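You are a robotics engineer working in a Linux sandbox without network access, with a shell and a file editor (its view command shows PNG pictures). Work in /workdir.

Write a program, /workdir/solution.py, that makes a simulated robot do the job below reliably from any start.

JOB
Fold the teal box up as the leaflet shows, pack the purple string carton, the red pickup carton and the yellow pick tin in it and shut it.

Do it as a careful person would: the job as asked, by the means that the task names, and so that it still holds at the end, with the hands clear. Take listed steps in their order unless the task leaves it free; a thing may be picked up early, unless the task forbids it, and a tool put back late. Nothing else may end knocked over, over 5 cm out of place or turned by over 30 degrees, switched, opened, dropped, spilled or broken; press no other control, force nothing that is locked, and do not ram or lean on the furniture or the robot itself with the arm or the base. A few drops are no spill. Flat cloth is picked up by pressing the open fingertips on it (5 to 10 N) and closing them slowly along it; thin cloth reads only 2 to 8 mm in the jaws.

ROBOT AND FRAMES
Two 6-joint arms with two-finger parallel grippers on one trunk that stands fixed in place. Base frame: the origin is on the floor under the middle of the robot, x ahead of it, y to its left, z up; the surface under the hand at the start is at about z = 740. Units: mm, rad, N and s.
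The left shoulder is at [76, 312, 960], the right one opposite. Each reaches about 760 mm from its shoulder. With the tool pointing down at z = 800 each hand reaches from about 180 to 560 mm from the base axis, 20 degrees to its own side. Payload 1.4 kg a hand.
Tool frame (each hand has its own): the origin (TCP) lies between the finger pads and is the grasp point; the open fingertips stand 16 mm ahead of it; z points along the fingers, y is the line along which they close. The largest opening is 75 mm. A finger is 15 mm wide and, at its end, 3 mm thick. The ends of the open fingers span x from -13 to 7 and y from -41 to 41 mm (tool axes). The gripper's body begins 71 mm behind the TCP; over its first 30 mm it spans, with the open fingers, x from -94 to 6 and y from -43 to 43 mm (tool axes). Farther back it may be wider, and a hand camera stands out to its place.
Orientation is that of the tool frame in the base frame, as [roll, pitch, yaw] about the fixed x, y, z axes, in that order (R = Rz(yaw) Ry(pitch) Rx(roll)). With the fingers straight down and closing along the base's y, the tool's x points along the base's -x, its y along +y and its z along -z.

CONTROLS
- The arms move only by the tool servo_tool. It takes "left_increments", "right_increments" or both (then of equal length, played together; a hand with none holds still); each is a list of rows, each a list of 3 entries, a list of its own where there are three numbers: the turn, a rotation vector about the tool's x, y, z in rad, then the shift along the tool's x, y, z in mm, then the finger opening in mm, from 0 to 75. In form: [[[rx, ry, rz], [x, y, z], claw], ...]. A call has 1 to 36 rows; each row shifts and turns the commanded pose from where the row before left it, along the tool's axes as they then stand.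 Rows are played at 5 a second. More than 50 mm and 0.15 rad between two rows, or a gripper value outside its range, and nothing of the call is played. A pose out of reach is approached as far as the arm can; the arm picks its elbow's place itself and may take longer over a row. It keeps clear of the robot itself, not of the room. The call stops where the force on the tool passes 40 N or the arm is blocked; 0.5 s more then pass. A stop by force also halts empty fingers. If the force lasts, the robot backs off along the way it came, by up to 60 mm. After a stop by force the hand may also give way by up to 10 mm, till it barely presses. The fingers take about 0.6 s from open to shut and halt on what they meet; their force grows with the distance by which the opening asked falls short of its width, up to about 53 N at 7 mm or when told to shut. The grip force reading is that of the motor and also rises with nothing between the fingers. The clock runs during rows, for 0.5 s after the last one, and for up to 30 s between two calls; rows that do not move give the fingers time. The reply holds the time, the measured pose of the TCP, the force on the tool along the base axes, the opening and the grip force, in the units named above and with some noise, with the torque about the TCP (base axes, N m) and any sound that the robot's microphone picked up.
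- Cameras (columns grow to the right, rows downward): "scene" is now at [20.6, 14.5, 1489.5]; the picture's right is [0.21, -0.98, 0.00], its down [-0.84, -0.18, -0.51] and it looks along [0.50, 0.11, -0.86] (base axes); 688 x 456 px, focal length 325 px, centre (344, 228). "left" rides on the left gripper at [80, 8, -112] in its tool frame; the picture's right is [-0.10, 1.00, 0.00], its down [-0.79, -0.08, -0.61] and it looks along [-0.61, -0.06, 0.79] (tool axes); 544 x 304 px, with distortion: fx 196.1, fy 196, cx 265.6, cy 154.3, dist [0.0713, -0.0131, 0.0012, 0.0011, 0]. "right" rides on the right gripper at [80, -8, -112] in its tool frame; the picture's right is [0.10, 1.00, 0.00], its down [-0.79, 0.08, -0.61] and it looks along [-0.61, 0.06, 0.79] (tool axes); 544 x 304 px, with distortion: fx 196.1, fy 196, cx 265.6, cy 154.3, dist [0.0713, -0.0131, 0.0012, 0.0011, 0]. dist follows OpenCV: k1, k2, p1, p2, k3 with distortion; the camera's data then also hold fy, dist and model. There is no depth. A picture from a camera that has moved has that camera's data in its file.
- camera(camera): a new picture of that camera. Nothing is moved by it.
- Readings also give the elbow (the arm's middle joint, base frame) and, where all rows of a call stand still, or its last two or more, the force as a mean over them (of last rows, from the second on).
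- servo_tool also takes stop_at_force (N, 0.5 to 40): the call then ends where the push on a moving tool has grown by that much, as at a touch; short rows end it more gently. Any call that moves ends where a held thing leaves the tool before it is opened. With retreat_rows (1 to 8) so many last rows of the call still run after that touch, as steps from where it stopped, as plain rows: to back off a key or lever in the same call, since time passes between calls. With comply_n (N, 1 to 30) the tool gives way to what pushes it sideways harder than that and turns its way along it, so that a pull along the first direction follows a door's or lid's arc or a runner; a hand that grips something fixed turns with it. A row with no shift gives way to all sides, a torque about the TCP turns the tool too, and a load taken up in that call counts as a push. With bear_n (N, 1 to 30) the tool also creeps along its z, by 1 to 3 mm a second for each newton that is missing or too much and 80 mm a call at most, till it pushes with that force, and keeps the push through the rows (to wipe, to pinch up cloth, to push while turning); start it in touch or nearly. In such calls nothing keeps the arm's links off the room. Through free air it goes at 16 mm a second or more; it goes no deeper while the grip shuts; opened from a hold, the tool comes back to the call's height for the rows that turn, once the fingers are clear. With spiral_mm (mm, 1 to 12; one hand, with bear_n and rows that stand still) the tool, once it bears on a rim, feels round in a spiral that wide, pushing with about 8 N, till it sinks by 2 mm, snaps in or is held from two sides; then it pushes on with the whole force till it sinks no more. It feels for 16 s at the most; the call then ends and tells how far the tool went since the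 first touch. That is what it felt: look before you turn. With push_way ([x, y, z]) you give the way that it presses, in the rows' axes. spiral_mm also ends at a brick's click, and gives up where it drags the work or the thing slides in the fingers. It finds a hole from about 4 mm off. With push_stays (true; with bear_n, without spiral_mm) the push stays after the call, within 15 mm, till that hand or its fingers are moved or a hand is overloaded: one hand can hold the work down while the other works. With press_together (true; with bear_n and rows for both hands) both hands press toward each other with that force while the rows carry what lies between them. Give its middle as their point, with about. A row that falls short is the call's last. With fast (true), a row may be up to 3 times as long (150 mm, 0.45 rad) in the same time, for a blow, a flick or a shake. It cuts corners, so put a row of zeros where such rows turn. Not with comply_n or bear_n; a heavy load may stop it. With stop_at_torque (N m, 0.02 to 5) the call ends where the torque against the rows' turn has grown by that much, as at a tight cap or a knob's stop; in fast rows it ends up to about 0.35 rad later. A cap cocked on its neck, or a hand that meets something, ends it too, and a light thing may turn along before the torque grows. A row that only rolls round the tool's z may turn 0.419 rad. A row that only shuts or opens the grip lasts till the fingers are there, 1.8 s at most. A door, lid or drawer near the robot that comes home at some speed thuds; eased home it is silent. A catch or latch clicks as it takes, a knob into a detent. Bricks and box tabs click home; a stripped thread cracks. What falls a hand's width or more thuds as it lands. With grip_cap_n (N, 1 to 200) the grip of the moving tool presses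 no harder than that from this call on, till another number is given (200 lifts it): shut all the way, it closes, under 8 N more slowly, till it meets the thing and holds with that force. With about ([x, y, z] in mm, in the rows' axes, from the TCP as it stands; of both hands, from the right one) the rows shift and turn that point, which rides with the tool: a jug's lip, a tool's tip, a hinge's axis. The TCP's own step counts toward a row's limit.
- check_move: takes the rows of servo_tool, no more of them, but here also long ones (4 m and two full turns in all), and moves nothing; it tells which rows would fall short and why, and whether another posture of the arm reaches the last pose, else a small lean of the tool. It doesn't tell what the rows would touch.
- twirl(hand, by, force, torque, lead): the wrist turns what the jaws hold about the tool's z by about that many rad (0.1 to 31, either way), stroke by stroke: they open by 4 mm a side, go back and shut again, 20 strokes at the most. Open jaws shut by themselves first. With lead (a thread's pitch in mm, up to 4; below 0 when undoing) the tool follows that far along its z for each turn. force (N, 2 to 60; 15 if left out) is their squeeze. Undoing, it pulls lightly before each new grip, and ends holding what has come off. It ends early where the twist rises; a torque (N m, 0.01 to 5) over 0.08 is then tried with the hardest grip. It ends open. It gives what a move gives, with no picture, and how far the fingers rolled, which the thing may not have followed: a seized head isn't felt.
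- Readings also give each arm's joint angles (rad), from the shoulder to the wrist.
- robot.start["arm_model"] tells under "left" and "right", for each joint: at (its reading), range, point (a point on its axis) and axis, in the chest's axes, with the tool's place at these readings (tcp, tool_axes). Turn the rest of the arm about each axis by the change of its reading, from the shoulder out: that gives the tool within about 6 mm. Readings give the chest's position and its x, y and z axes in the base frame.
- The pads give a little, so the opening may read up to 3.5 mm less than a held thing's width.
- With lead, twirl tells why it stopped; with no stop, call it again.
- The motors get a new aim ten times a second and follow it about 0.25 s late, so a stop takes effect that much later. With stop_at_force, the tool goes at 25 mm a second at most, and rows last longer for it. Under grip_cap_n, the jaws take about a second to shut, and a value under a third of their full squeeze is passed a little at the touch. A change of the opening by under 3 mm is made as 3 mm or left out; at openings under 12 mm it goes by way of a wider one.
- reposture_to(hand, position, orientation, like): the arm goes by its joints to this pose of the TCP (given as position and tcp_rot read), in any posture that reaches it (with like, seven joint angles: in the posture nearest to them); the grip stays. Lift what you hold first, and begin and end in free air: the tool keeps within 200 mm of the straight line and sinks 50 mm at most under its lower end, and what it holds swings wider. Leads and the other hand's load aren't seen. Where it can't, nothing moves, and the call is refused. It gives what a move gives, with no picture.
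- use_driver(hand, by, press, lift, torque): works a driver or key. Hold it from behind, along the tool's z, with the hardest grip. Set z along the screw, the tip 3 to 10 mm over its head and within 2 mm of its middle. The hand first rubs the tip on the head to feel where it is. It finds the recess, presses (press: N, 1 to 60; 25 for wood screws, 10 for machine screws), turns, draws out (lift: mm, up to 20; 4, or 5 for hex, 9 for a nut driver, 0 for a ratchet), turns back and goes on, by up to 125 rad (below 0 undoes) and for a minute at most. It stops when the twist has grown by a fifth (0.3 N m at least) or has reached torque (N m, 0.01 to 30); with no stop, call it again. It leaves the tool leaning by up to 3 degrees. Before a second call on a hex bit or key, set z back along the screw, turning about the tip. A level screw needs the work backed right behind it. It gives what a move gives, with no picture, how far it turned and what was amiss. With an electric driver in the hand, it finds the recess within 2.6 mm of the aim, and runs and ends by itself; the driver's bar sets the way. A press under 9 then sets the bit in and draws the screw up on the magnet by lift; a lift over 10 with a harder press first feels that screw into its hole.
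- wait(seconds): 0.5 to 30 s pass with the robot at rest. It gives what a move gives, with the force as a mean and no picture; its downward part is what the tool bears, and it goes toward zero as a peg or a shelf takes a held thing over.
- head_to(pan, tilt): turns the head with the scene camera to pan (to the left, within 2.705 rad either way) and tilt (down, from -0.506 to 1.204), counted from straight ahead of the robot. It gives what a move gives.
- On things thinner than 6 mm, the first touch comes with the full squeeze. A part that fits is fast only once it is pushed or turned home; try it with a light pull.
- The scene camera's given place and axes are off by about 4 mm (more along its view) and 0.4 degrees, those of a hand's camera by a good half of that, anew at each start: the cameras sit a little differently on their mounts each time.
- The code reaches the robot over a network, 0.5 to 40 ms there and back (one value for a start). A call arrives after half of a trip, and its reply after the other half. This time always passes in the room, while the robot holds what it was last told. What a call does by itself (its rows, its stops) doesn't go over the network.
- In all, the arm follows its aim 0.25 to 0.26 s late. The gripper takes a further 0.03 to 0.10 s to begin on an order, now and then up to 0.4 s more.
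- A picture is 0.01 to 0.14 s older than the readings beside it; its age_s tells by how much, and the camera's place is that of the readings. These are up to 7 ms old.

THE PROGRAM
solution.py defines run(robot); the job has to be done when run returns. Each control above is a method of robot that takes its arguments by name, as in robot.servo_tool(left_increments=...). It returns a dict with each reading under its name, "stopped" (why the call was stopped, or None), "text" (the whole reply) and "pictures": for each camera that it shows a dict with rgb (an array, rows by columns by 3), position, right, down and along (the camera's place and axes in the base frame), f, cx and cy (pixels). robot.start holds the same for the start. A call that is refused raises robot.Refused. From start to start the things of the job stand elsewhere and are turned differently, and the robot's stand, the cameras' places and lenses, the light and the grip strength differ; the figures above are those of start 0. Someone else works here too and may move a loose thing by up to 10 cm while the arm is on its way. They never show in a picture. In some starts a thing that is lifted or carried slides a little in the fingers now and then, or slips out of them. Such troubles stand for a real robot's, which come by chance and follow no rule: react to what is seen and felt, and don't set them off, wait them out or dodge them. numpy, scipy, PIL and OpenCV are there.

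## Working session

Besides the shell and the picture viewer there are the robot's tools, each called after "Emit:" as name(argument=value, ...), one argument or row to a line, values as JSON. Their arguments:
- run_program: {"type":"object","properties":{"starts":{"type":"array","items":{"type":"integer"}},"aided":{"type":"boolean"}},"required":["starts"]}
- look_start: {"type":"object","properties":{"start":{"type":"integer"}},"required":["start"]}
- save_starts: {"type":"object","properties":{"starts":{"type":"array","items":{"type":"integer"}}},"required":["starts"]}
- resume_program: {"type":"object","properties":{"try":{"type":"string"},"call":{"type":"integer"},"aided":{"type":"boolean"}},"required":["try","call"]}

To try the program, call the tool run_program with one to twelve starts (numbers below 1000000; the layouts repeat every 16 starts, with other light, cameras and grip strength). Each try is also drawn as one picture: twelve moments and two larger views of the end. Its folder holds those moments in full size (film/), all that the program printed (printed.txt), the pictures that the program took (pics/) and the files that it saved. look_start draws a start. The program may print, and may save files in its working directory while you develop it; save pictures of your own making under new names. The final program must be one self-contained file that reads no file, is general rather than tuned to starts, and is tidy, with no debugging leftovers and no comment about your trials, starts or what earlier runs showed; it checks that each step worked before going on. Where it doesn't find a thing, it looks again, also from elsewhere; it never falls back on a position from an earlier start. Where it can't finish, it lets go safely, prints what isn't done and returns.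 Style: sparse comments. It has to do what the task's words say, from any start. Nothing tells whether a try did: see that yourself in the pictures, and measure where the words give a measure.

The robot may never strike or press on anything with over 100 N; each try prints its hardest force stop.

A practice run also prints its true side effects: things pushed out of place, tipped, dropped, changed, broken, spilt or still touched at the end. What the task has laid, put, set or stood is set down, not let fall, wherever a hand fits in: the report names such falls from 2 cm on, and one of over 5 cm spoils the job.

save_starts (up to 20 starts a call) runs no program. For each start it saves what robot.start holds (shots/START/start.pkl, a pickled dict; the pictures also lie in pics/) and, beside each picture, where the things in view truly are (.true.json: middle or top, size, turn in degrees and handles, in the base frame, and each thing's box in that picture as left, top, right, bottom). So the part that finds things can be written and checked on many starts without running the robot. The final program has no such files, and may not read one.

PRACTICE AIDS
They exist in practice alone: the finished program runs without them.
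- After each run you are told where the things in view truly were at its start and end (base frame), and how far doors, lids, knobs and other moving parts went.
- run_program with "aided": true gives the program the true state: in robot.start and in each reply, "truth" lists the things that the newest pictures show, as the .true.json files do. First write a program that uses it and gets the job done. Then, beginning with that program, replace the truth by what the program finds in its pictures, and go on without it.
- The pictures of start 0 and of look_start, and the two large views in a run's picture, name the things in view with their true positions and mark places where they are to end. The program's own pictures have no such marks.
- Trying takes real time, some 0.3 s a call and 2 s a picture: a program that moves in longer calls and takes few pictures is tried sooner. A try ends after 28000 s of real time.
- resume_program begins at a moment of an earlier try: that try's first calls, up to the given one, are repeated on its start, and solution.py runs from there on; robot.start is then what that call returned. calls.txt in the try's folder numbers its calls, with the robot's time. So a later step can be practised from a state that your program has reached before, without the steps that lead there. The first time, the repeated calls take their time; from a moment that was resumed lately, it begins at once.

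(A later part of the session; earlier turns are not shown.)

```bash
cd /workdir; cat src/e.py | sed -n 420,730p
```

```text
        self.begin(reach)
        self.expect({side: (0, 32, 50)})
        self.go(pinch, rest=4)
        self.check_grip(right)
        self.look_aloft()
        o, B = self.box.frame(side)
        r, lean = abs((tip_of(right.pose) - o) @ B[:, 0]) - 101.5, np.degrees(np.arcsin(right.goal[1][:, 2] @ B[:, 1]))
        self.go(self.lowering(side, self.hold_blank(), self.box, r, lean), rest=2)
        self.box = self.lowered(side, self.box)
        self.expect({side: (30, 68, 95)})
        fold, leave = self.first_fold(side, self.box, r, lean)
        self.go(fold, rest=5)
        self.go(leave, rest=2)
        self.look('right')
        require(self.box.angles[side] > 52, f'the {side} has not come up')

    def overbend_options(self, side, box):
        right = self.right
        for top in (150, 146):
            for lean in ((15, 25, 5) if side == 'far side' else (35, 25, 42)):
                def pose(angle, opening=0, r=14):
                    return on_side(box, side, angle, r, lean, opening)
                yield 0.02 * (150 - top) + 0.001 * abs(lean - (15 if side == 'far side' else 35)), [
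                    {right: [pose(80, 54, 90), pose(80, 54)]}, {right: [pose(80)]},
                    {right: [altered(pose(a), up=-6) for a in np.linspace(85, top, 8)]},
                    {right: [pose(a) for a in (140, 125, 110, 100, 90)] + [pose(90, 50), pose(90, 50, 95)]}]

    def set_side(self, side):
        plan = self.arrange((390, -185, 0) if side == 'far side' else (365, -165, 0), partial(self.overbend_options, side), self.hold_blank())
        ears = {side.replace('side', ear): (-27, -14, 3) for ear in ('front ear', 'back ear')}
        self.bend(plan, 10, {side: (55, 87, 100), **ears})
        require(self.box.angles[side] > 81, f'the {side} springs back too far')

    def ear_options(self, ear, box):
        right, side = self.right, ear.split()[0] + ' side'
        s, end = 1 if 'far' in ear else -1, 1 if 'front' in ear else -1
        start = max(box.angles[ear], 12)
        # At the far ears the sloping edge of the finger faces the side wall, so it has to keep off the crease.
        for r in (41, 37, 33):
            for lean in ((-14, -7, 0) if s > 0 else (0, 10, -10)):
                def pose(angle, opening=0, back=0):
                    bent = box.but({side: 87, ear: angle})
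                    return altered(on_panel(bent, ear, 142 if s > 0 else -138, end * (88.2 + r), 90 + s * (90 - end * lean), -end, opening), back=back)
                shift = pose(box.angles[ear])[0] - pose(start)[0]
                yield 0.006 * (41 - r) + 0.002 * abs(lean + 14 * (s > 0)), [
                    {right: [(p + shift, Q, w) for p, Q, w in (pose(start, 55, 45), pose(start, 55))]}, {right: [pose(start)]},
                    {right: [pose(a) for a in np.linspace(start, 150, 10)[1:]]},
                    {right: [pose(a) for a in (135, 120, 105, 90)] + [pose(90, 40), pose(90, 40, 45)]}]

    def fold_ear(self, ear):
        if self.box.angles[ear] < 70:
            carry = self.hold_blank(33 if ear == 'far front ear' else 50)
            self.bend(self.arrange((392, -230, 0), partial(self.ear_options, ear), carry), 5, {ear: (-20, 85, 105)})
            require(self.box.angles[ear] >= 70, f'the {ear} is not folded in')

    # ------------------------------------------------------------ front wall

    def front_wall_options(self, box):
        for lean in (21, 29):
            hand = partial(from_front, box, lean=lean)
            yield 0.005 * (lean - 21), self.front_wall_plan(box, hand) + self.seating_plan(box, hand)

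    def front_wall_plan(self, box, hand):
        left, right = self.arms
        pin = self.pin(box)

        def lower_finger(y, z, elevation, opening, inward=0, down=0):
            return left.pushing(tip(box.point(0, y, z), hand(elevation), opening, 1), box.B @ V(0, -inward, -down), 1)

        def behind(angle, r, elevation, opening, force=0, off=0):
            wall = box.but({'front wall': angle})
            pose = tip(wall.point(0, 91.5 + r, -off, 'front wall'), hand(elevation), opening, 1)
            return left.pushing(pose, wall.frame('front wall')[1][:, 2] * force, 1)

        def astride(bend, inward, down, z, off=0):
            top = np.interp(bend, (50, 100, 180), (48, 78, 88))
            wall = box.but({'front wall': 90, 'wall top': top, 'inner wall': bend - top})
            outer = wall.point(0, 90 + z, 0, 'front wall')
            span = (outer - wall.point(0, 179.4, -off, 'inner wall')) @ box.B
            pose = tip(outer, hand(np.clip(np.degrees(np.arctan2(span[1], -span[2])), 33, 88)), np.linalg.norm(span), 1)
            return left.pushing(pose, box.B @ V(0, -inward, -down))

        def deep(z, width, down=0, opening=None):
            return altered(left.pushing(tip(box.point(-5, 90.5, z), hand(86), width, 1), V(0, 0, -down)), opening=opening)
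        return [
            {right: pin[:2]}, {right: pin[2:]},
            {left: [lower_finger(165, 22, 35, 17), lower_finger(137, 8, 35, 17, 1.5)]}, {left: [lower_finger(138, 8, 35, 0, 1, 1)]},
            {left: [lower_finger(y, 3, elevation, 0, 0, 9) for y, elevation in ((141, 40), (145, 55), (145, 70), (145, 88))]},
            {left: [behind(angle, 56, 88, 0, force) for angle, force in ((3, 0), (15, 3), (30, 5), (45, 6), (62, 6))]},
            {left: [behind(35, 56, 84, 0), behind(35, 57, 82, 30, off=8), lower_finger(160, 20, 60, OPEN)]},
            {left: [lower_finger(165, 9, 36, OPEN), lower_finger(134, 10, 33, OPEN)],
             right: [right.pushing(tip(box.point(22, -40, CARD), pin[0][1]), box.B @ V(0, 3, -15))]},
            {left: [behind(a, 44, 33, OPEN, np.interp(a, (25, 60, 88, 90), (0, 5.5, 8.5, 10))) for a in (25, 35, 45, 55, 65, 72, 80, 88, 90)]},
            {left: [astride(*a) for a in ((55, 10, 0, 45, 6), (75, 9, 4, 41), (95, 8, 8, 35), (115, 7, 10, 30),
                                          (130, 6, 10, 28), (145, 5, 10, 27), (160, 4, 9, 26))]},
            {left: [deep(22, 22, 6), deep(14, 26, 6), deep(14, 26, 2), deep(10, 30, 3), deep(7, 30, 7), deep(7, 30), deep(8, 22), deep(8, 14), deep(8, 9, opening=0)]},
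            {left: [deep(9, 9, opening=24)], right: pin[1::-1]}]

    def seating_plan(self, box, hand):
        def pose(z, opening=0):
            return tip(box.point(-5, 88.2, z), hand(88), opening)
        return [{self.left: moves} for moves in ([pose(21, 24)], [pose(21)], [self.left.pushing(pose(13), V(0, 0, -17))],
                                                 [pose(13)], [pose(13, 30)], [on_wall(box, -10, 72, 30)])]

    def seat_tabs(self, plan):
        """A light grip that slides down the folded wall draws the tabs into the mouths of their slots."""
        astride, shut, slide, ease, release, leave = plan
        self.go(astride)
        self.go(shut, rest=4)
        self.check_grip(self.left, 2)
        self.bear(slide, rest=3, step=8, grip_cap_n=9)
        self.go(ease, step=12)
        self.go(release, rest=2, grip_cap_n=200)
        self.go(leave, rest=0)
        for arm in self.arms:
            self.park(arm)
        self.look()

    def doubt_front_wall(self):
        self.doubts['front wall'] = 10, 64

    def fold_front_wall(self):
        left, right = self.arms
        creased = self.box.angles['wall top'] > 20
        plan = self.choose(self.front_wall_options(self.box))[1] if creased else self.arrange((392, -230, 0), self.front_wall_options, self.hold_blank())
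        reach, pin, deepen, pinch, bend, lift, release, under, raise_up, roll_over, squeeze, unpin, *seating = plan
        self.begin(reach, rest=0)
        self.go(pin, step=6)
        if creased:
            self.travel(left, altered(under[left][0], back=55))
        else:
            self.holding = None
            self.go({left: [left.pose, altered(left.pose, up=3, opening=17)] + deepen[left]}, step=10)
            self.go(pinch, rest=3)
            self.check_grip(left)
            self.bear(bend, rest=2)
            self.doubt_front_wall()
            self.wait(6)
            self.bear(lift, rest=2)
            self.go(release)
        self.doubt_front_wall()
        self.bear(under)
        self.bear(raise_up, rest=2, step=15)
        for pose in roll_over[left] + squeeze[left]:
            self.bear({left: [pose]}, rest=2, step=12)
        self.check_grip(left, 2)
        self.box = self.box.but({**ROLLED, **{k: 89 for k in CREASES if 'side' in k or 'front ear' in k}})
        self.go({left: unpin[left]}, rest=2)
        self.go(unpin, rest=0)
        self.park(right)
        self.seat_tabs(seating)
        require(self.box.angles['front wall'] > 80, 'the front wall has sprung open')

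    def lock_options(self, box):
        left = self.left
        for x in (-10, -40):
            for azimuth in (0, 25, -20):
                Q = box.B @ Rz(azimuth) @ Rx(-60) @ DOWN
                pose = box.point(x, 84.5, 57) - 6 * Q[:, 1], Q, 0
                yield 0.001 * abs(x) + 0.002 * abs(azimuth), [
                    {left: [altered(pose, up=30), altered(pose, up=4)]},
                    {left: [left.pushing(pose, V(0, 0, -force)) for force in (0, 4, 8, 12, 16, 21 + self.setbacks_here)]}]

    def lock_front_wall(self):
        """Press the wall's top with the flank of a finger till the tabs click into the base."""
        left = self.left
        if self.setbacks_here > 2 or self.box.angles['front wall'] < 80:
            self.fold_front_wall()
        elif self.setbacks_here:
            self.travel(left, on_wall(self.box, -10, 72, 30))
            self.seat_tabs(self.choose((0, self.seating_plan(self.box, partial(from_front, self.box, lean=lean))) for lean in (21, 29))[1])
        reach, press = self.choose(self.lock_options(self.box))[1]
        self.begin(reach, step=10)
        self.bear(press, rest=5, step=8)
        self.go({left: press[left][::-1] + reach[left][::-1]}, step=12)
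        self.park(left)
        self.doubt_front_wall()
        self.look()
        require(self.clicks >= 2 and self.box.angles['front wall'] > 80, 'the tabs have not clicked home')

    # ------------------------------------------------------------ back wall, wings and flap

    def pitch_options(self, box):
        hinge = box.point(0, -91.5)
        way = [on_wall(box.turned(hinge, rot(box.B[:, 0] * np.radians(a))), 10, 22, up=-8) for a in (10, 20, 35, 50, 65, 76, 84)]
        yield 0, [{self.right: way}, {self.right: way[-2::-1] + [on_wall(box, 10, 22)]},
                  {self.right: [on_wall(box, 10, 22, 40), on_wall(box, 10, 75, 40)]}]

    def break_back_wall(self):
        """Tip the tray back onto its back wall, since lifting the lid would bend only the lid's crease."""
        if self.box.angles['back wall'] > 18:
            return
        pitch, lower, leave = self.arrange((440, -160, -15), self.pitch_options, self.hold_wall(self.right, 10, 21), self.right)
        self.expect({'back wall': (0, 30, 55)})
        self.go(pitch, rest=2)
        self.wait(4)
        self.go(lower)
        self.go(leave, rest=0)
        self.park(self.right)
        self.look()
        require(self.box.angles['back wall'] > 18, 'the back wall has not bent')

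    def back_wall_options(self, box):
        right, start = self.right, box.angles['back wall']
        for azimuth in (62, 50, 75):
            def pose(back, lid, r, elevation, off=3):
                return poke(box.but({'back wall': back, 'lid': lid}), 'lid', -30, -r, azimuth, elevation, off)
            way = [pose(*a) for a in ((start + 5, 0, 290, 20), (48, 0, 255, 23), (62, 0, 225, 25), (75, 0, 205, 25), (90, 2, 205, 25))]
            over = [pose(*a) for a in ((90, 8, 240, 30), (90, 20, 270, 35), (90, 37, 280, 45))]
            yield 0.001 * abs(azimuth - 62), [
                {right: [pose(start, 0, 390, 20, 45), pose(start, 0, 300, 20, 35)]}, {right: way}, {right: over},
                {right: over[-2::-1] + way[:1:-1] + [pose(42, 10, 260, 22, 25), pose(42, 10, 380, 22, 45)]}]

    def raise_back_wall(self):
        reach, lift, over, leave = self.arrange((445, -160, -15), self.back_wall_options, self.hold_wall(self.left, -25, 17))
        self.begin(reach)
        self.expect({'back wall': (20, 40, 65), 'lid': (0, 12, 35)})
        self.go(lift)
        self.wait(2)
        self.go(over)
        self.wait(6)
        self.go(leave)
        self.park(self.right)
        self.look()
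        require(self.box.angles['back wall'] + self.box.angles['lid'] > 40, 'the back wall has not come up')

    def wing_options(self, wing, box):
        right, s = self.right, 1 if wing == 'far wing' else -1
        start, low = max(box.angles[wing], 8), box.angles['lid']
        for high in ((50, 36) if s > 0 else (30, 40, 20)):
            for lean in (15, 8, 0):
                def pose(angle, lid, opening=0, back=0):
                    return altered(on_panel(box.but({wing: angle, 'lid': lid}), wing, s * 129.8, -281.6, 90 + s * lean, s, opening), back=back)
                rest = max(low, 0.5 * high)
                yield 0.003 * (15 - lean), [
                    {right: [pose(start, low, 60, 45), pose(start, low, 60)]}, {right: [pose(start, low)]},
                    {right: [pose(start + (156 - start) * t, low + (high - low) * min(1, 1.5 * t)) for t in shares(10)]},
                    {right: [pose(140, high), pose(125, high), pose(106, (high + rest) / 2), pose(90, rest), pose(90, rest, 40), pose(90, rest, 40, 45)]}]

    def fold_wing(self, wing):
        plan = self.arrange((430, -135, -55), partial(self.wing_options, wing), self.hold_wall(self.left, -25, 17))
        back = self.box.angles['back wall']
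        self.bend(plan, 8, {wing: (0, 90, 110), 'back wall': (back - 12, back - 1, back + 9), 'lid': (6, 21, 36)})
        require(self.box.angles[wing] > 81, f'the {wing} springs back too far')

    def flap_options(self, box):
        right = self.right
        back, lid, start = box.angles['back wall'], box.angles['lid'], box.angles['flap'] + 5
        for lean in (30, 15):
            for x in (10, 40):
                def pose(angle, t, opening=0, off=0):
                    sink = t * (back + lid - 15) / 2
                    bent = box.but({'back wall': back - sink, 'lid': lid - sink, 'flap': angle})
                    return altered(on_panel(bent, 'flap', x, -344, 90 - lean, 1, opening), back=off)
                yield 0.001 * (30 - lean), [
                    {right: [pose(start, 0, 65, 50), pose(start, 0, 65)]}, {right: [pose(start, 0)]},
                    {right: [pose(start + (120 - start) * t, t) for t in shares(10)]},
                    {right: [pose(96, 0.8), pose(72, 0.4), pose(70, 0.15), pose(70, 0.15, 50), pose(70, 0.15, 50, 45)]}]

    def fold_flap(self):
        plan = self.arrange((420, -140, -10), self.flap_options, self.hold_wall(self.left, -25, 17))
        self.bend(plan, 6, {'flap': (-10, 67, 90), 'back wall': (0, 8, 45), 'lid': (0, 20, 36)})
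        require(self.box.angles['flap'] > 52, 'the flap springs back too far')

    # ------------------------------------------------------------ packing

    def set_for_packing(self):
        self.park(self.right)
        self.arrange((405, -120, -20), self.slot_options, self.hold_wall(self.left, -25, 17))
        self.let_go(self.left)

    def slot_options(self, box):
        yield 0, [{self.left: [tip(box.point(*slot, z), box.B @ Ry(-30 if slot[0] > 0 else -35) @ DOWN, 60) for _, slot in ITEMS.values() for z in (10, 78)]}]

    def pack_options(self, name, place):
        left, box, (length, width, _, _), slot = self.left, self.box, *ITEMS[name]
        azimuth, heading, source = left.azimuth(place), box.place[2], V(*place[:2], TABLE + 7)
        top = source - 25 * Rz(azimuth)[:, 0] + V(0, 0, 72)
        for turn, size in ((0, width), (180, width), (90, length), (270, length))[:4 if length < OPEN - 10 else 2]:
            yaw, wide = azimuth + (place[2] + turn - azimuth + 180) % 360 - 180, min(OPEN, size + 22)
            for lean in ((30, 25) if slot[0] > 0 else (30, 25, 35, 40, 45)):
                # The more the fingers lean, the farther they have to stay from the near side.
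                target = box.point(max(slot[0], lean - 88), slot[1], CARD + 7)
                over = target + V(0, 0, 68)
                for roll in (0, -10, 10, -20, 20):
                    def pose(p, t, opening=0):
                        return tip(p, Rz(yaw + (heading - yaw) * t) @ Rx(roll * (1 - t)) @ Ry(-lean) @ DOWN, opening)
                    yield 0.004 * abs(lean - 28) + 0.008 * abs(roll) + 0.05 * (size == length), [
                        {left: [pose(top - V(0, 0, 10), 0, wide), pose(source + V(0, 0, 28), 0, wide), pose(source, 0, wide)]},
                        {left: [pose(source + V(0, 0, 28), 0)] + [pose(top + (over - top) * t, t) for t in np.linspace(0, 1, 5)]},
                        {left: [pose(target + V(0, 0, 25), 1), pose(target, 1)]},
                        {left: [pose(target, 1, size + 10), pose(over, 1, size + 10)]}]

    def transfer(self, name, plan):
        """Grasp an item, carry it and set it down."""
        left, (reach, carry, lower, leave) = self.left, plan
        size = leave[left][0][2] - 10
        self.begin(reach, rest=2, step=20)
        self.go({left: [altered(left.goal, opening=0)]}, rest=4, grip_cap_n=20)
        require(size - 6 < left.width < size + 5, f'the {name} is not in the jaws')
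        self.way_back = [altered(pose, opening=0) for pose in reach[left]]
        for move, step in ((carry, 30), (lower, 15)):
            self.go(move, 2, step, despite=())
            require(left.width > size - 6, f'the {name} has slipped out')
        self.way_back = None
        self.go({left: leave[left][:1]}, rest=3, grip_cap_n=200)
        self.go(leave, rest=0)
        self.park(left)

    def pack(self, name):
        left, place = self.left, self.lay_ready(name)
```

```bash
cd /workdir; cat src/e.py | sed -n 730,1016p
```

```text
        left, place = self.left, self.lay_ready(name)
        for other in list(ITEMS)[:list(ITEMS).index(name)] if self.setbacks_here else ():
            if not self.check_in(other):
                self.pack(other)
                place = self.lay_ready(name)
        self.items.pop(name, None)
        self.travel(left, self.choose(self.pack_options(name, place))[1][0][left][0], rest=3)
        seen = find_item(self.view('left'), name, around(place, 90), box=self.box)
        require(seen is not None and np.linalg.norm(seen[:2] - place[:2]) < 20, f'the {name} is not where it was')
        self.transfer(name, self.choose(self.pack_options(name, seen))[1])
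        require(self.check_in(name), f'the {name} does not lie well inside')

    def check_in(self, name):
        """Whether the item lies flat in the box, clear of the other slots and of where the wings and the flap go."""
        self.packed.pop(name, None)
        view = self.look()[0]
        self.items.pop(name, None)
        others = {other: self.packed.get(other, V(*slot, 0)) for other, (_, slot) in ITEMS.items() if other != name}
        for closely in (False, True):
            place = place_of(name, self.examine(name)) if closely else find_item(view, name, around(self.box.o, 150), TABLE + CARD, self.box)
            if place is not None:
                place = (place - self.box.place) @ self.box.B
                bulk = bulk_of(name, lying(name, place, CARD))
                if (abs(bulk[:, :2] + (0, 8)) < (95, 80)).all() and all(gap_to(k, lying(k, p, CARD), bulk) > 2 for k, p in others.items()):
                    self.packed[name] = place
                    return True
        return False

    # ------------------------------------------------------------ items that lie badly

    def crowding(self, balls):
        """How far the balls are from the box and the items."""
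        box = self.box
        local = np.c_[(balls[:, :3] - box.o) @ box.B, balls[:, 3]]
        walls = np.maximum(distance(abs(local[:, :3]) - (103, 93, 57)), -distance(abs(local[:, :3] + (0, 2.5, 0)) - (100, 84, 1000)))
        lid = box.cloud()
        return min((walls - balls[:, 3]).min(), gap(balls, lid[(lid[:, :3] - box.o) @ box.B[:, 1] < -140]), self.item_gap(balls),
                   *(gap_to(name, lying(name, place, CARD), local) for name, place in self.packed.items()))

    def is_handy(self, name, place):
        return (place is not None and gap(bulk_of(name, lying(name, place)), self.box.cloud()) > 22
                and self.room(self.choose(self.pack_options(name, place))[1]) > 0)

    def lay_ready(self, name):
        """Have the item lie flat on the table where it is easy to grasp, and return its place."""
        left, drags = self.left, 0
        for turn in range(7):
            self.park(left)
            view = self.look()[0]
            self.items.pop(name, None)
            place = find_item(view, name, self.table, box=self.box)
            if self.is_handy(name, place) and (turn or self.setbacks_here < 2):
                return place
            stance, spot = self.examine(name), bare_spot(view, self.near)
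            if self.is_handy(name, place_of(name, stance)):
                return place_of(name, stance)
            worth, (reach, release) = self.choose(self.grasp_options(name, stance))
            if worth > 0.02 - 0.05 * drags:
                self.transfer(name, [reach, *self.choose(self.put_down_options(name, stance, release[left][0], spot))[1]])
            else:
                self.drag(name, stance, spot)
                drags += 1
        raise Setback(f'the {name} cannot be laid ready')

    def drag(self, name, stance, spot):
        right, pin = self.right, self.pin(self.box, -118)
        pinned = (abs((stance[0] - self.box.o) @ self.box.B) < 110).all()
        reach, stroke, leave = self.choose(self.drag_options(name, stance, spot), {right: pin[1]} if pinned else ())[1]
        if pinned:
            self.begin({right: pin[:2]}, rest=0, step=15)
            self.go({right: pin[2:]}, step=6)
        self.begin(reach, step=15)
        self.go(stroke, step=8)
        self.go(leave, rest=0)
        if pinned:
            self.go({right: pin[1::-1]}, rest=0)
            self.park(right)

    def examine(self, name):
        """The item's stance, from what all the cameras see of it."""
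        for pan in (-0.1, 0.3, -0.5):
            self.take(self.robot.head_to(pan=pan, tilt=1.05))
            views = [self.view('scene')]
            middle = glimpse(views[0], name, self.table)
            if middle is not None:
                break
        self.take(self.robot.head_to(pan=-0.1, tilt=1.05))
        middle = self.box.point(0, 0, 20) if middle is None else middle
        for arm, other in (self.arms[::-1], self.arms):
            worth, plan = self.choose(self.hover_options(arm, middle), {other: other.pose})
            if worth > -0.12:
                self.travel(arm, plan[0][arm][0], rest=3)
                views.append(self.view(arm.name))
                self.park(arm)
        stance = find_stance(views, name, middle, self.box)
        require(stance, f'the {name} is not to be seen')
        return stance

    def hover_options(self, arm, point):
        for lean, yaw in product((0, 12, 25, 38, 50), (-70, -45, -20, 5)):
            pose = altered(tip(point, Rz(arm.azimuth(point) + (yaw + 15 * self.setbacks_here) * arm.side) @ Ry(-lean) @ DOWN, OPEN), back=110)
            yield 0.003 * lean + 0.001 * abs(yaw + 45) + 0.01 * max(0, 25 - self.crowding(arm.swept([pose]))), [{arm: [pose]}]

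    def grasp_options(self, name, stance):
        left, (c, R) = self.left, stance
        for size, across in zip(np.tile(size_of(name), 2), [*R.T, *-R.T]):
            if size < OPEN - 10 and abs(across[2]) < 0.72:
                down = (across * across[2] - V(0, 0, 1)) / np.sqrt(1 - across[2] ** 2)
                frame = np.c_[np.cross(across, down), across, down]
                for lean, spare, shift in product((30, 15, 45), (20, 9), (0, -12, 12)):
                    wide = min(OPEN, size + spare)
                    depth = min(6, (TABLE + CARD + 6 + wide / 2 * abs(across[2]) - c[2] - shift * frame[2, 0]) / down[2])
                    way = [tip(c + frame @ V(shift, 0, depth - back), frame @ Ry(-lean), wide) for back in (80, 50, 35, 20, 10, 0)]
                    cost = 0.02 * max(0, 3 - self.crowding(left.swept(way))) + 0.002 * abs(lean - 30) + 0.003 * abs(shift) + 0.004 * (20 - spare)
                    yield cost + 0.04 * (size != size_of(name)[1]), [{left: way}, {left: [altered(way[-1], opening=size + 10)]}]

    def put_down_options(self, name, stance, grasp, spot):
        """Set a grasped item on the table as level as the hand can; from 45 degrees it settles flat by itself."""
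        left, (p, Q, opening) = self.left, grasp
        held, up = (np.vstack([corners_of(name, stance), tip_of(grasp, 1), tip_of(grasp, -1)]) - p) @ Q, Q.T @ stance[1][:, 2]
        lifted = p + V(0, 0, 75), Q, 0
        for roll, lean, yaw in product((0, -45, 45), range(0, 61, 10), (0, -40, 40, -80, 80)):
            T = Rz(left.azimuth(spot) + yaw) @ Rx(roll) @ Ry(-lean) @ DOWN
            end = spot - V(0, 0, (held @ T[2]).min()), T, 0
            yield 0.008 * np.degrees(np.arccos(min(1, abs(T[2] @ up)))) + 0.001 * abs(yaw), [
                {left: [(p + V(0, 0, 30), Q, 0)] + [blend(lifted, altered(end, up=80), t) for t in np.linspace(0, 1, 5)]},
                {left: [altered(end, up=25), end]}, {left: [altered(end, up, back, opening) for up, back in ((0, 0), (3, 45), (45, 55))]}]

    def drag_options(self, name, stance, spot):
        """Press a fingertip on the item and draw it to where it has more room."""
        left, (c, R), bulk = self.left, stance, bulk_of(name, stance)
        top, touching = c + V(0, 0, (size_of(name) / 2 / (abs(R[2]) + 1e-6)).min()), min(0, self.crowding(bulk))

        def worth(way):
            gaps = [self.crowding(bulk + V(*way * t, 0)) for t in shares(5)]
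            return min(gaps[-1], 30) + 20 * min(0, min(gaps) - touching + 1) - 0.1 * np.linalg.norm(c + way - spot)
        way = max((length * way for way in WAYS for length in (20, 35, 60, 100)), key=worth)
        for lean, spin in product((10, 20, 30, 45, 56, 64), (0, 90, -90)):
            Q = Rz(left.azimuth(c)) @ Ry(-lean) @ Rz(spin) @ DOWN
            stroke = [tip(top + way * t, Q) for t in (0, 0, 0.5, 1)]
            yield 0.001 * lean + 0.01 * max(0, 3 - self.crowding(left.swept(stroke))), [
                {left: [altered(stroke[0], up) for up in (60, 10)]}, {left: [left.pushing(pose, V(0, 0, -3.5)) for pose in stroke]},
                {left: [altered(stroke[-1], up) for up in (3, 60)]}]

    # ------------------------------------------------------------ shutting

    def shut_options(self, box):
        left, right = self.arms
        start, low, flap = (box.angles[k] for k in ('back wall', 'lid', 'flap'))
        # A lid that has been down before is pushed near its crease, or its wings land on the ears.
        r, force, held = (283, 0, 90) if low < 28 else (168, 4, max(start, 105 - low))
        buffer = left.pushing(poke(box, 'front wall', -25, 116, -90, 42, 0), box.B @ V(0, -0.6 * force, 0))
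        for azimuth in (50, 62, 40):
            def lifting(back, lid, r, elevation, off=2, force=0):
                pose = poke(box.but({'back wall': back, 'lid': lid}), 'lid', -20, -r, azimuth, elevation, off)
                return right.pushing(pose, box.B @ V(0, 1, -0.3) * force)
            over = [lifting(90, low + (62 - low) * t, r + (243 - r) * t, 25 + 22 * t, force=force * (1 - t)) for t in np.linspace(0, 1, 5)]
            yield 0.001 * abs(azimuth - 50), [
                {right: [lifting(start, low, r + 67, 20, 20), lifting(start, low, r - 3, 20, 16)]},
                {right: [lifting(start + (held - start) * t, low, r, 20 + 5 * t) for t in np.linspace(0, 1, 7)]},
                {left: [on_wall(box, -25, 30, 30)]},
                {left: [on_wall(box, -25, 74, 30), altered(buffer, up=50, back=45, opening=30), altered(buffer, back=25), buffer]},
                {right: over}, {left: [altered(buffer, up=30, back=60)]},
                {left: [altered(cradle(box, 60, flap, slack=8), back=45), cradle(box, 62, flap, slack=5), cradle(box, 66, flap + 5)]},
                {right: [altered(over[-1], back=50), altered(backstop(box), back=70), backstop(box)]},
                self.tucking(box, 0), {right: [backstop(box), altered(backstop(box), back=60)]}]

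    def tucking(self, box, extra):
        """Bend the flap in while the lid is still high, and open the jaws once its edge is down behind the wall."""
        way = ((63, box.angles['flap'] + 3, 31, 0), (64, 90, 32, 3), (65, 110, 32, 5.5), (71, 110, 32, 5.5), (76, 108, 31, 5.5), (80, 104, 27, 5))
        poses = [(cradle(box, lid, flap, 48, r), V(0, -force * (1 + extra), (60 - lid) / 10)) for lid, flap, r, force in way]
        poses.append((on_lid(box, 8, 64), V(0, -1, -3)))
        return {self.left: [self.left.pushing(pose, box.B @ force) for pose, force in poses],
                self.right: [self.right.pushing(backstop(box), box.B @ V(0, -0.7 * force[1], 0)) for _, force in poses]}

    def shut(self):
        if self.box.angles['back wall'] + self.box.angles['lid'] < 150:
            self.tuck_flap()
        else:
            self.travel(self.left, on_lid(self.box, 60))
            self.press_lid()
        for arm in self.arms:
            self.park(arm)
        self.expect({'back wall': (0, 89, 93), 'lid': (6, 90, 96)})
        view, place = self.look()[0], self.box.place
        require(self.box.angles['back wall'] + self.box.angles['lid'] > 176, 'the lid stands ajar')
        require(all(find_item(view, name, around(place, 110)) is None for name in ITEMS), 'the lid does not cover the items')

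    def tuck_flap(self):
        self.box = self.box.but({'flap': 68})
        plan = self.arrange((425, -130, -3), self.shut_options, self.hold_wall(self.left, -25, 30))
        reach, lift, release, brace, over, away, touch, back_up, _, leave = plan
        self.begin(reach)
        self.expect({'back wall': (0, 89, 93), 'lid': (6, 90, 96)})
        self.go(lift)
        self.holding = None
        self.go(release, rest=3)
        self.go(brace)
        self.go(over, step=20)
        self.go(away, rest=0)
        self.box = self.box.but({'lid': 60})
        self.begin(touch, rest=2)
        self.go(back_up, rest=2)
        for extra in (0, 0.2, 0.4):
            self.bear(self.tucking(self.box, extra), rest=2, step=6)
            if self.press_lid():
                break
        else:
            raise Setback('the flap has not gone in')
        self.box = self.box.but({'lid': 90, 'flap': 88})
        self.go(leave, rest=0)

    def press_lid(self):
        """Press the lid home, and tell whether it went down."""
        left, home = self.left, on_lid(self.box, sink=4.5)
        self.bear({left: [left.pushing(home, V(0, 0, -force)) for force in (3, 8 + 2 * self.setbacks_here)]}, rest=5, step=5)
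        down = tip_of(left.pose, -1)[2] < TABLE + 70
        self.go({left: [home, altered(home, up=50)]}, rest=0, step=15)
        return down

    # ------------------------------------------------------------ the whole job

    def steps(self):
        yield 'find the box', self.survey
        yield 'calibrate the right arm', partial(self.calibrate, self.right, 6)
        yield 'lay the blank out', self.lay_out
        yield 'calibrate the right arm', partial(self.calibrate, self.right, 3)
        yield 'calibrate the left arm', partial(self.calibrate, self.left, 8)
        yield 'take hold of the blank', self.take_hold
        for side in ('near side', 'far side'):
            yield f'raise the {side}', partial(self.raise_side, side)
            yield f'set the {side} upright', partial(self.set_side, side)
        for ear in ('near front ear', 'far front ear', 'far back ear', 'near back ear'):
            yield f'fold the {ear} in', partial(self.fold_ear, ear)
        yield 'fold the front wall', self.fold_front_wall
        yield 'lock the front wall', self.lock_front_wall
        yield 'bend the back wall', self.break_back_wall
        yield 'raise the back wall', self.raise_back_wall
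        for wing in ('far wing', 'near wing'):
            yield f'fold the {wing} in', partial(self.fold_wing, wing)
        yield 'fold the flap in', self.fold_flap
        yield 'set the box ready', self.set_for_packing
        for name in ITEMS:
            yield f'pack the {name}', partial(self.pack, name)
        yield 'shut the lid', self.shut

    def recover(self):
        """Put back what is carried, take the hands off, but for a sound hold on the box, and look afresh."""
        way_back, self.way_back = self.way_back, None
        if way_back and self.left.width > 12:
            self.go({self.left: [altered(self.left.pose, up=way_back[0][0][2] + 10 - self.left.pose[0][2], opening=0)] + way_back}, rest=2, step=20)
        for arm in (self.right, self.left):
            if not arm.parked and (arm is self.right or not self.holding or arm.width < 0.9 or arm.astray):
                self.let_go(arm)
            if arm is self.right or not self.holding:
                self.park(arm)
        if self.box:
            if self.holding == 'inner wall':
                self.look_aloft()
                self.go({self.left: [self.hold_blank()(self.box.level(), 6)]}, rest=2, step=12)
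            self.box = self.box.level()
            self.look()

    def attempt(self, step):
        """Try a step a few times; return what went wrong last, or None."""
        trouble = None
        for self.setbacks_here in range(5):
            try:
                if trouble:
                    self.recover()
                return step()
            except (Setback, self.robot.Refused) as setback:
                trouble = str(setback)
                self.setbacks += 1
        return trouble


def run(robot):
    job = Job(robot)
    steps = list(job.steps())
    for k, (_, step) in enumerate(steps):
        trouble = job.attempt(step)
        if trouble:
            job.holding = None
            job.attempt(job.recover)
            print(f'Stopped, because {trouble}. Not done:', '; '.join(what for what, _ in steps[k:]))
            return
```

```bash
cd /workdir; cat src/d.py; cat dev/tail.py
```

```text
# ---------------------------------------------------------------- moving
# A move is {arm: poses}, played together; a plan is a list of moves; an option is (cost, plan).

ROOMY = 0.2
# Card that gives way in the jaws stops a call, and so may a fingertip that slides down onto the base. Both arms then lose their aims.
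GIVING, JOLT = 'left the tool', 'force on the tool'


class Rig:
    """The two arms, the cameras and what is known of the table."""

    def __init__(self, robot):
        self.robot = robot
        self.arms = self.left, self.right = Arm('left', robot.start), Arm('right', robot.start)
        self.box, self.doubts = None, {}
        self.items, self.packed = {}, {}
        self.near, self.end, self.leaflet = 0, -1000, V(1000, 0)
        self.scene_error = np.zeros(3), np.eye(3)
        self.clicks = 0

    def take(self, reply):
        for arm in self.arms:
            arm.update(reply)
        self.clicks += sum(line.count('click') for line in reply['text'].split('\n') if line.startswith('heard'))
        return reply

    def wait(self, seconds):
        self.take(self.robot.wait(seconds=seconds))

    def go(self, move, rest=1, step=30, despite=(GIVING,), **options):
        """Play a move, given in true poses; after the kinds of stop in despite it goes on."""
        rows, last = {arm: [] for arm in move}, {arm: arm.goal for arm in move}
        for station in self.stations([move]):
            n = max(row_count(last[arm], station[arm], step, 0.13) for arm in move)
            for arm in move:
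                for p, R, opening in (blend(last[arm], station[arm], t) for t in shares(n)):
                    rows[arm].append((*arm.read_of(p, R), opening))
                    if arm.joints(*rows[arm][-1][:2])[1] < -0.02:
                        raise Setback(f'a pose is out of reach of the {arm.name} arm')
            last = station
        rows = {arm: path + path[-1:] * rest for arm, path in rows.items()}
        for _ in range(20):
            rows = self.play(rows, despite, options)
            if not any(rows.values()):
                return
        raise Setback('the hands keep stopping')

    def bear(self, move, **options):
        """Play a move that presses on the card."""
        self.go(move, despite=(GIVING, JOLT), **options)

    def play(self, rows, despite, options):
        """Send as many rows as one call takes, and return those that are left."""
        before = {arm: (*arm.aim, arm.grip) for arm in self.arms}
        reply = self.take(self.robot.servo_tool(**{f'{arm.name}_increments': increments(before[arm], path[:36]) for arm, path in rows.items()}, **options))
        for arm, path in rows.items():
            *arm.aim, arm.grip = path[:36][-1]
        stopped = reply['stopped'] or ''
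        if not stopped:
            short = [arm for arm in rows if f'{arm.name} hand out of reach' in reply['text']]
            for arm in short:
                arm.astray = True
            for arm in short:
                if row_count(arm.aim, arm.read, 14, 0.1) > 1:
                    arm.barred.append(arm.goal)
                    raise Setback('a pose was out of reach')
            return {arm: path[36:] for arm, path in rows.items()}
        for arm in self.arms:
            arm.aim, arm.astray = arm.read, False
        if not any(kind in stopped for kind in despite):
            raise Setback(stopped)
        k, n = int(re.search(r'row (\d+)', reply['text']).group(1)), max(map(len, rows.values()))
        rows = {arm: rows.get(arm, [before[arm]] * n)[min(k, n) - 1:] for arm in self.arms}
        starts = {arm: (*arm.read, path[0][2]) for arm, path in rows.items()}
        n = max(row_count(starts[arm], path[0], 45, 0.14) for arm, path in rows.items())
        return {arm: [blend(starts[arm], path[0], t) for t in shares(n)] + path[1:] for arm, path in rows.items()}

    @staticmethod
    def stations(plan, held=()):
        now = dict(held)
        for move in plan:
            for k in range(max(map(len, move.values()))):
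                now = {**now, **{arm: path[min(k, len(path) - 1)] for arm, path in move.items()}}
                yield now

    def item_gap(self, balls):
        return min((gap_to(name, lying(name, place), balls) for name, place in self.items.items()), default=1000)

    def leaflet_gap(self, balls):
        x, y, z, radius = balls.T
        return (distance(np.c_[self.leaflet[0] + 0.15 * (z - TABLE) - x, y - self.leaflet[1]]) - radius).min()

    def room(self, plan, held=(), floor=-9.0):
        """How much leeway a plan leaves at its tightest, in rad or 100 mm; the count ends once it is below floor."""
        stations, bodies, room = list(self.stations(plan, held)), {}, ROOMY
        for k in np.random.default_rng(0).permutation(len(stations)):
            for arm, pose in stations[k].items():
                if id(pose) not in bodies:
                    q, margin = arm.joints(*arm.read_of(*pose[:2], rounds=1))
                    balls, trunk = arm.body(q, pose[2])
                    bodies[id(pose)] = balls
                    borne = V(0, 0, 0.6 * max(0, TABLE - tip_of(pose)[2]), 0)
                    if any(row_count(pose, barred, 25, 0.15) == 1 for barred in arm.barred):
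                        margin = -0.2
                    room = min(room, margin, trunk / 100, self.leaflet_gap(balls) / 100, self.item_gap(balls + borne) / 100)
            if len(stations[k]) == 2:
                a, b = (bodies[id(pose)] for pose in stations[k].values())
                room = min(room, (np.linalg.norm(a[-1] - b[-1]) - 185) / 100, (gap(a, b) - 15) / 100)
            if room <= floor:
                break
        return room

    def choose(self, options, held=(), floor=-9.0):
        """The plan with the most room for its cost, and what it is worth."""
        best = None
        for cost, plan in options:
            if ROOMY - cost > floor:
                worth = self.room(plan, held, floor + cost) - cost
                if worth > floor:
                    floor, best = worth, plan
        return floor, best

    def route(self, arm, pose, room):
        """A way through free air, by the joints, with at most one bend."""
        other = self.arms[arm is self.left]
        opening = max(arm.grip, pose[2])
        things = other.swept([altered(other.pose, opening=other.grip)]) + V(0, 0, 0, 30)
        if self.box:
            things = np.vstack([things, self.box.cloud()])

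        def clearance(q):
            balls, trunk = arm.body(q, opening)
            return min(gap(balls, things), self.item_gap(balls), self.leaflet_gap(balls), (balls[:, 2] - balls[:, 3]).min() - TABLE - 20, trunk + 8)
        q0, q1 = (arm.joints(*end[:2])[0] for end in (arm.goal, pose))
        c0, c1, rng = clearance(q0), clearance(q1), np.random.default_rng(0)
        vias = (q0 + q1) / 2 + rng.normal(size=(600, 6)) * rng.uniform(0.1, 0.8, (600, 1))
        vias = np.clip(vias, arm.LIMITS[:, 0] + 0.2, arm.LIMITS[:, 1] - 0.2)
        for via in [(q0 + q1) / 2, *vias[(np.linalg.norm(vias - q0, axis=1) + np.linalg.norm(vias - q1, axis=1)).argsort()]]:
            path = np.vstack([np.linspace(a, b, int(abs(b - a).max() / 0.08) + 2)[1:] for a, b in ((q0, via), (via, q1))])
            if all(clearance(q) > min(room, c0 + 40 * abs(q - q0).max() - 3, c1 + 40 * abs(q - q1).max() - 3) for q in rng.permutation(path)):
                return [(*arm.forward(q)[:2], pose[2] if t > 0.5 else opening) for q, t in zip(path, shares(len(path)))]

    def travel(self, arm, pose, rest=0):
        path = self.route(arm, pose, 25) or self.route(arm, pose, 8)
        if not path:
            raise Setback(f'the {arm.name} arm has no free way')
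        self.go({arm: path}, rest, step=45)

    def park(self, arm):
        if not arm.parked:
            self.travel(arm, arm.rest)
        if arm.astray:
            # A row that fell short has left the aim unknown; this move sets it anew.
            p, R = arm.read
            self.take(self.robot.reposture_to(hand=arm.name, position=p.tolist(), like=list(arm.angles),
                                              orientation=Rotation.from_matrix(R).as_euler('xyz').tolist()))
            arm.aim, arm.astray = (p, R), False

    def begin(self, move, rest=1, **options):
        """Travel to where a move starts, and play it."""
        for arm, path in move.items():
            self.travel(arm, path[0])
        self.go(move, rest, **options)

    def view(self, camera):
        picture = self.robot.camera(camera=camera)['pictures'][camera]
        if camera == 'scene':
            c, C = camera_pose(picture)
            pose = c + C @ self.scene_error[0], C @ self.scene_error[1]
        else:
            arm = self.arms[camera == 'right']
            pose = arm.eye(arm.posture_of(picture), arm.par)
        return View(picture, pose, np.vstack([arm.shadow() for arm in self.arms]))

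    def expect(self, angles):
        """angles: for each crease that has been worked, its least, likeliest and greatest angle."""
        self.box = self.box.but({crease: angle for crease, (_, angle, _) in angles.items()})
        self.doubts.update({crease: (low, high) for crease, (low, _, high) in angles.items()})

    def look(self, *cameras, lifted=False, faith=0):
        """Measure where the box is, and the creases in doubt."""
        views = [self.view(camera) for camera in ('scene', *cameras)]
        spread = spread_of(10, 10, 5, 4, 2.5) if lifted else spread_of(8, 0.7, 0.4, 3, 2.5)
        guesses = [(self.box.but(SPRUNG), self.doubts), (self.box.but(ROLLED), {})] if 'front wall' in self.doubts else [(self.box, self.doubts)]
        fits = [(locate(views, guess, spread, doubts, faith), guess, doubts) for guess, doubts in guesses]
        box, guess, doubts = max(fits, key=lambda f: merit(views, f[0]))
        shapes = [guess] + [guess.but({k: low + t * (high - low) for k, (low, high) in doubts.items()}) for t in (0.5, 0.1) if doubts]
        for shape, enough in zip(shapes, (0.55, 0.42, 0.42)):
            if trust(views, box) < enough and not lifted:
                found = find_box(views[0], shape, guess.place[2] + np.arange(-60, 61, 4))
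                box = max(box, locate(views, found.level(), spread, doubts), key=lambda b: merit(views, b))
        if trust(views, box) < 0.42:
            raise Setback('the box cannot be made out')
        box = guess.but({crease: box.angles[crease] for crease in doubts}, box.o, box.B)
        self.box = box if lifted else box.level()
        self.doubts = {}
        self.find_items(views[0])
        return views

    @property
    def table(self):
        return self.near - 30, self.near + 560, -450, 550

    def find_items(self, view):
        places = {name: find_item(view, name, self.table) for name in ITEMS if name not in self.packed}
        self.items.update({name: place for name, place in places.items() if place is not None})


def row_count(a, b, step, turn):
    return int(max(1, np.ceil(max(np.linalg.norm(b[0] - a[0]) / step, np.linalg.norm(unrot(a[1].T @ b[1])) / turn) - 0.01)))


def increments(start, path):
    return [[unrot(Q.T @ R).tolist(), (Q.T @ (p - q)).tolist(), float(np.clip(opening, 0, OPEN))]
            for (q, Q, _), (p, R, opening) in zip([start] + path, path)]


# ======== development harness
import pickle, time, traceback
np.set_printoptions(suppress=True, precision=1, linewidth=250)
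LOG = None
def log(*a):
    print(*a, file=LOG); LOG.flush()
NAMES = {'far side': 'left side', 'near side': 'right side', 'far front ear': 'left front ear', 'near front ear': 'right front ear', 'far back ear': 'left back ear', 'near back ear': 'right back ear', 'flap': 'lid flap', 'far wing': 'left lid wing', 'near wing': 'right lid wing'}
SHORT = dict(zip(CREASES, 'fs ns ffe nfe fbe nbe fw wt iw bw lid flap fwg nwg'.split()))
def brief(angles): return ' '.join('%s=%.0f' % (SHORT[k], a) for k, a in angles.items() if abs(a) > 1.5)
class Dev(Job):
    def __init__(self, robot):
        super().__init__(robot); self.truth = {}; self.shots = []; self.states = {}; self.clock = robot.start['clock']; self.calls = 0; self.see(robot.start)
    @property
    def lot(self): return int(abs(self.robot.start['left_position'][0] * 1370 + self.robot.start['right_position'][1] * 110)) % 36
    def see(self, r):
        for t in r.get('truth') or []: self.truth[t['name']] = t
    def true_state(self):
        t = self.truth.get('teal box')
        return 'T[%s %.0f tilt %s] ' % (V(*t['centre']), t['yaw'] % 360 - 180, t['tilt']) + brief({k: self.truth.get('teal box ' + NAMES.get(k, k), {}).get('now', 0) for k in CREASES}) if t else ''
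    def take(self, r):
        self.clock = r['clock']; self.see(r); self.calls += 1
        extra = [l for l in r['text'].split('\n') if l and not l.startswith(('left_', 'right_', 'chest', 'head', 'clock', 'left joints', 'right joints', 'stops so far'))]
        if extra: log('      !', [e[:60] if 'left the tool' in e else e[:220] for e in extra])
        self.forces = {a.name: V(*r[a.name + '_contact_force']) for a in self.arms}
        return super().take(r)
    def go(self, move, *a, **k):
        try: super().go(move, *a, **k)
        finally:
            who = [f.name for f in traceback.extract_stack() if f.name != 'bear'][-2]
            if self.box and who != 'travel' and hasattr(self, 'forces'):
                for arm in move: log('    %.0f %s %s' % (self.clock, who, arm.name[0]), (tip_of(arm.pose) - self.box.o) @ self.box.B, 'err', (arm.read[0] - arm.aim[0]) @ self.box.B, 'F', self.forces[arm.name] @ self.box.B, 'w', arm.width)
        if PEEK and who in PEEK: self.view('scene'); log('        ', self.true_state())
    def view(self, camera):
        robot = self.robot; outer = self
        class Spy:
            def camera(self, camera):
                r = robot.camera(camera=camera); outer.see(r); outer.last_truth = r.get('truth'); outer.calls += 1; return r
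        self.robot = Spy()
        try: v = super().view(camera)
        finally: self.robot = robot
        self.shots.append(dict(cam=camera, pic={**v.picture, 'rgb': cv2.imencode('.png', v.picture['rgb'])[1]}, pose=v.pose, balls=v.balls, truth=dict(self.truth), fresh=[t['name'] for t in self.last_truth or []], box=self.box and (self.box.o, self.box.B, self.box.angles), doubts=dict(self.doubts), clock=self.clock))
        return v
    def look(self, *a, **k):
        d = list(self.doubts)
        try: views = super().look(*a, **k)
        except Setback: log('  look FAILED #%d' % (len(self.shots) - 1), self.true_state()); raise
        log('  look #%d %.0fs trust %.2f' % (len(self.shots) - len(views), self.clock, trust(views, self.box)), self.box.place, 'roll %.0f' % roll_of(self.box), brief({k: self.box.angles[k] for k in d}), '|', self.true_state())
        return views
    def spot(self, home, options, arm, carry):
        t = time.process_time(); p = super().spot(home, options, arm, carry); log('  spot', home, '->', p, '%.1fs' % (time.process_time() - t)); return p
    def choose(self, options, held=(), floor=-9.):
        w, p = super().choose(options, held, floor)
        who = [f.name for f in traceback.extract_stack()][-2]
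        if who not in ('spot', 'worth', 'let_go', 'hold_room') and p: log('  choose', who, 'worth %.2f room %.2f' % (w, self.room(p, held)))
        return w, p
    def plan_nudge(self, goal):
        way, p = super().plan_nudge(goal); log('  nudge', self.box.place, '->', way[-1].place, 'goal', goal.place); return way, p
    def told(self, name):
        t = self.truth.get(name)
        return t and ('T', (V(*t['centre']) - self.box.o) @ self.box.B, 'yaw %.0f tilt %.0f' % (t['yaw'] - self.box.place[2], t['tilt']))
    def examine(self, name):
        c, R = s = super().examine(name); M = self.box.B.T @ R
        log('  EXAMINE #%d' % (len(self.shots) - 1), name[:3], (c - self.box.o) @ self.box.B, 'yaw %.0f tilt %.0f pitch %.0f' % (np.degrees(np.arctan2(M[1, 0], M[0, 0])), np.degrees(np.arccos(abs(M[2, 2]))), np.degrees(np.arcsin(M[2, 0]))), *(self.told(name) or ())); return s
    def check_in(self, name):
        ok = super().check_in(name); log('  CHECK', name[:3], ok, self.packed.get(name), *(self.told(name) or ())); return ok
    def bear(self, move, **k):
        super().bear(move, **k)
        self.bears = getattr(self, 'bears', 0) + 1
        k = self.lot
        if 'fail' in PEEK and self.bears == k + 3 and k < 18: raise Setback('injected at %d' % k)
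    def drop(self, name, rng):
        left, box = self.left, self.box
        place = self.lay_ready(name); self.items.pop(name, None)
        self.travel(left, self.choose(self.pack_options(name, place))[1][0][left][0], rest=3)
        seen = find_item(self.view('left'), name, around(place, 90), box=self.box)
        reach, carry, lower, leave = self.choose(self.pack_options(name, place if seen is None else seen))[1]
        while True:
            x, y = [(rng.uniform(-70, 70), rng.uniform(55, 95)), (rng.uniform(-75, -50), rng.uniform(-50, 60)), (rng.uniform(-70, 70), rng.uniform(-40, 50))][rng.choice(3, p=(.5, .25, .25))]
            roll = rng.uniform(-50, 50)
            end = tip(box.point(x, y, 76 + .35 * abs(roll)), box.B @ Rz(rng.uniform(-70, 20)) @ Rx(roll) @ Ry(-rng.uniform(15, 45)) @ DOWN)
            if self.room([{left: [end]}]) > .1: break
        log('  DROP', name[:3], V(x, y, roll))
        self.begin(reach, rest=2); self.go({left: [altered(left.goal, opening=0)]}, rest=4, grip_cap_n=20)
        self.go({left: carry[left][:2] + [altered(carry[left][1], up=20), end]}, rest=2, despite=()); self.go({left: [altered(end, opening=75)]}, rest=3, grip_cap_n=200)
        self.recover()
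    def pack(self, name):
        n = sum(int(w[4:]) for w in PEEK if w.startswith('drop')) * (self.lot >= 18); self.dropped = getattr(self, 'dropped', {})
        while self.dropped.get(name, 0) < n:
            self.dropped[name] = self.dropped.get(name, 0) + 1
            self.drop(name, np.random.default_rng(int(self.clock * 10))); self.setbacks_here = max(1, self.setbacks_here)
        super().pack(name)
    def recover(self):
        log('  RECOVER'); super().recover()
    KEEP = 'skew box doubts items packed near end leaflet scene_error clicks holding setbacks truth calls'.split()
    def state(self): return pickle.dumps(({k: getattr(self, k) if k != 'box' else self.box and (self.box.o, self.box.B, self.box.angles) for k in self.KEEP}, [a.__dict__ for a in self.arms]))
    def restore(self, s):
        d, arms = pickle.loads(s); self.__dict__.update(d); self.box = self.box and Box(*self.box)
        if 'far' in d: self.leaflet = V(d['far'], 150); self.end = -480
        for a, e in zip(self.arms, arms): a.__dict__.update(e)
    def attempt(self, step):
        def logged():
            try: return step()
            except Exception as e:
                log('  SETBACK', repr(e), [f.name for f in traceback.extract_tb(e.__traceback__)][1:], self.true_state()); raise
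        return super().attempt(logged)

def run(robot):
    global LOG
    LOG = open('log.txt', 'w')
    if robot.start['clock'] > 0: robot.start['pictures'] = {**pickle.load(open('/workdir/shots/0/start.pkl', 'rb'))['pictures'], **robot.start['pictures']}
    job = Dev(robot); steps = list(job.steps()); first = 0
    if robot.start['clock'] > 0:
        import glob
        key = np.r_[robot.start['left_position'], robot.start['right_position'], robot.start['clock']]
        S = [e for f in sorted(glob.glob('/workdir/runs/*/steps.pkl')) for e in pickle.load(open(f, 'rb')).values()]
        e = min(S[::-1], key=lambda e: np.linalg.norm(e[0] - key)); log('resume', np.linalg.norm(e[0] - key)); first = e[1]; job.restore(e[2])
    t0 = time.time()
    try:
        for k, (what, step) in list(enumerate(steps))[first:LAST]:
            job.states[k] = (np.r_[job.left.read[0], job.right.read[0], job.clock], k, job.state()); pickle.dump(job.states, open('steps.pkl', 'wb'))
            log('STEP %d %s | call %d clock %.1f real %.0f' % (k, what, job.calls, job.clock, time.time() - t0))
            trouble = job.attempt(step)
            if k == 0: log('  table %.0f' % job.near, job.leaflet, job.box and job.box.place, {n[:3]: p for n, p in job.items.items()}, job.true_state())
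            if trouble: log('GAVE UP', trouble); print('gave up at', what, trouble); break
        else:
            k += 1; job.states[k] = (np.r_[job.left.read[0], job.right.read[0], job.clock], k, job.state()); pickle.dump(job.states, open('steps.pkl', 'wb'))
            log('END %d | call %d clock %.1f' % (k, job.calls, job.clock), job.true_state())
    except Exception: log(traceback.format_exc()); print('crash')
    finally: pickle.dump(job.shots, open('shots.pkl', 'wb'))
```

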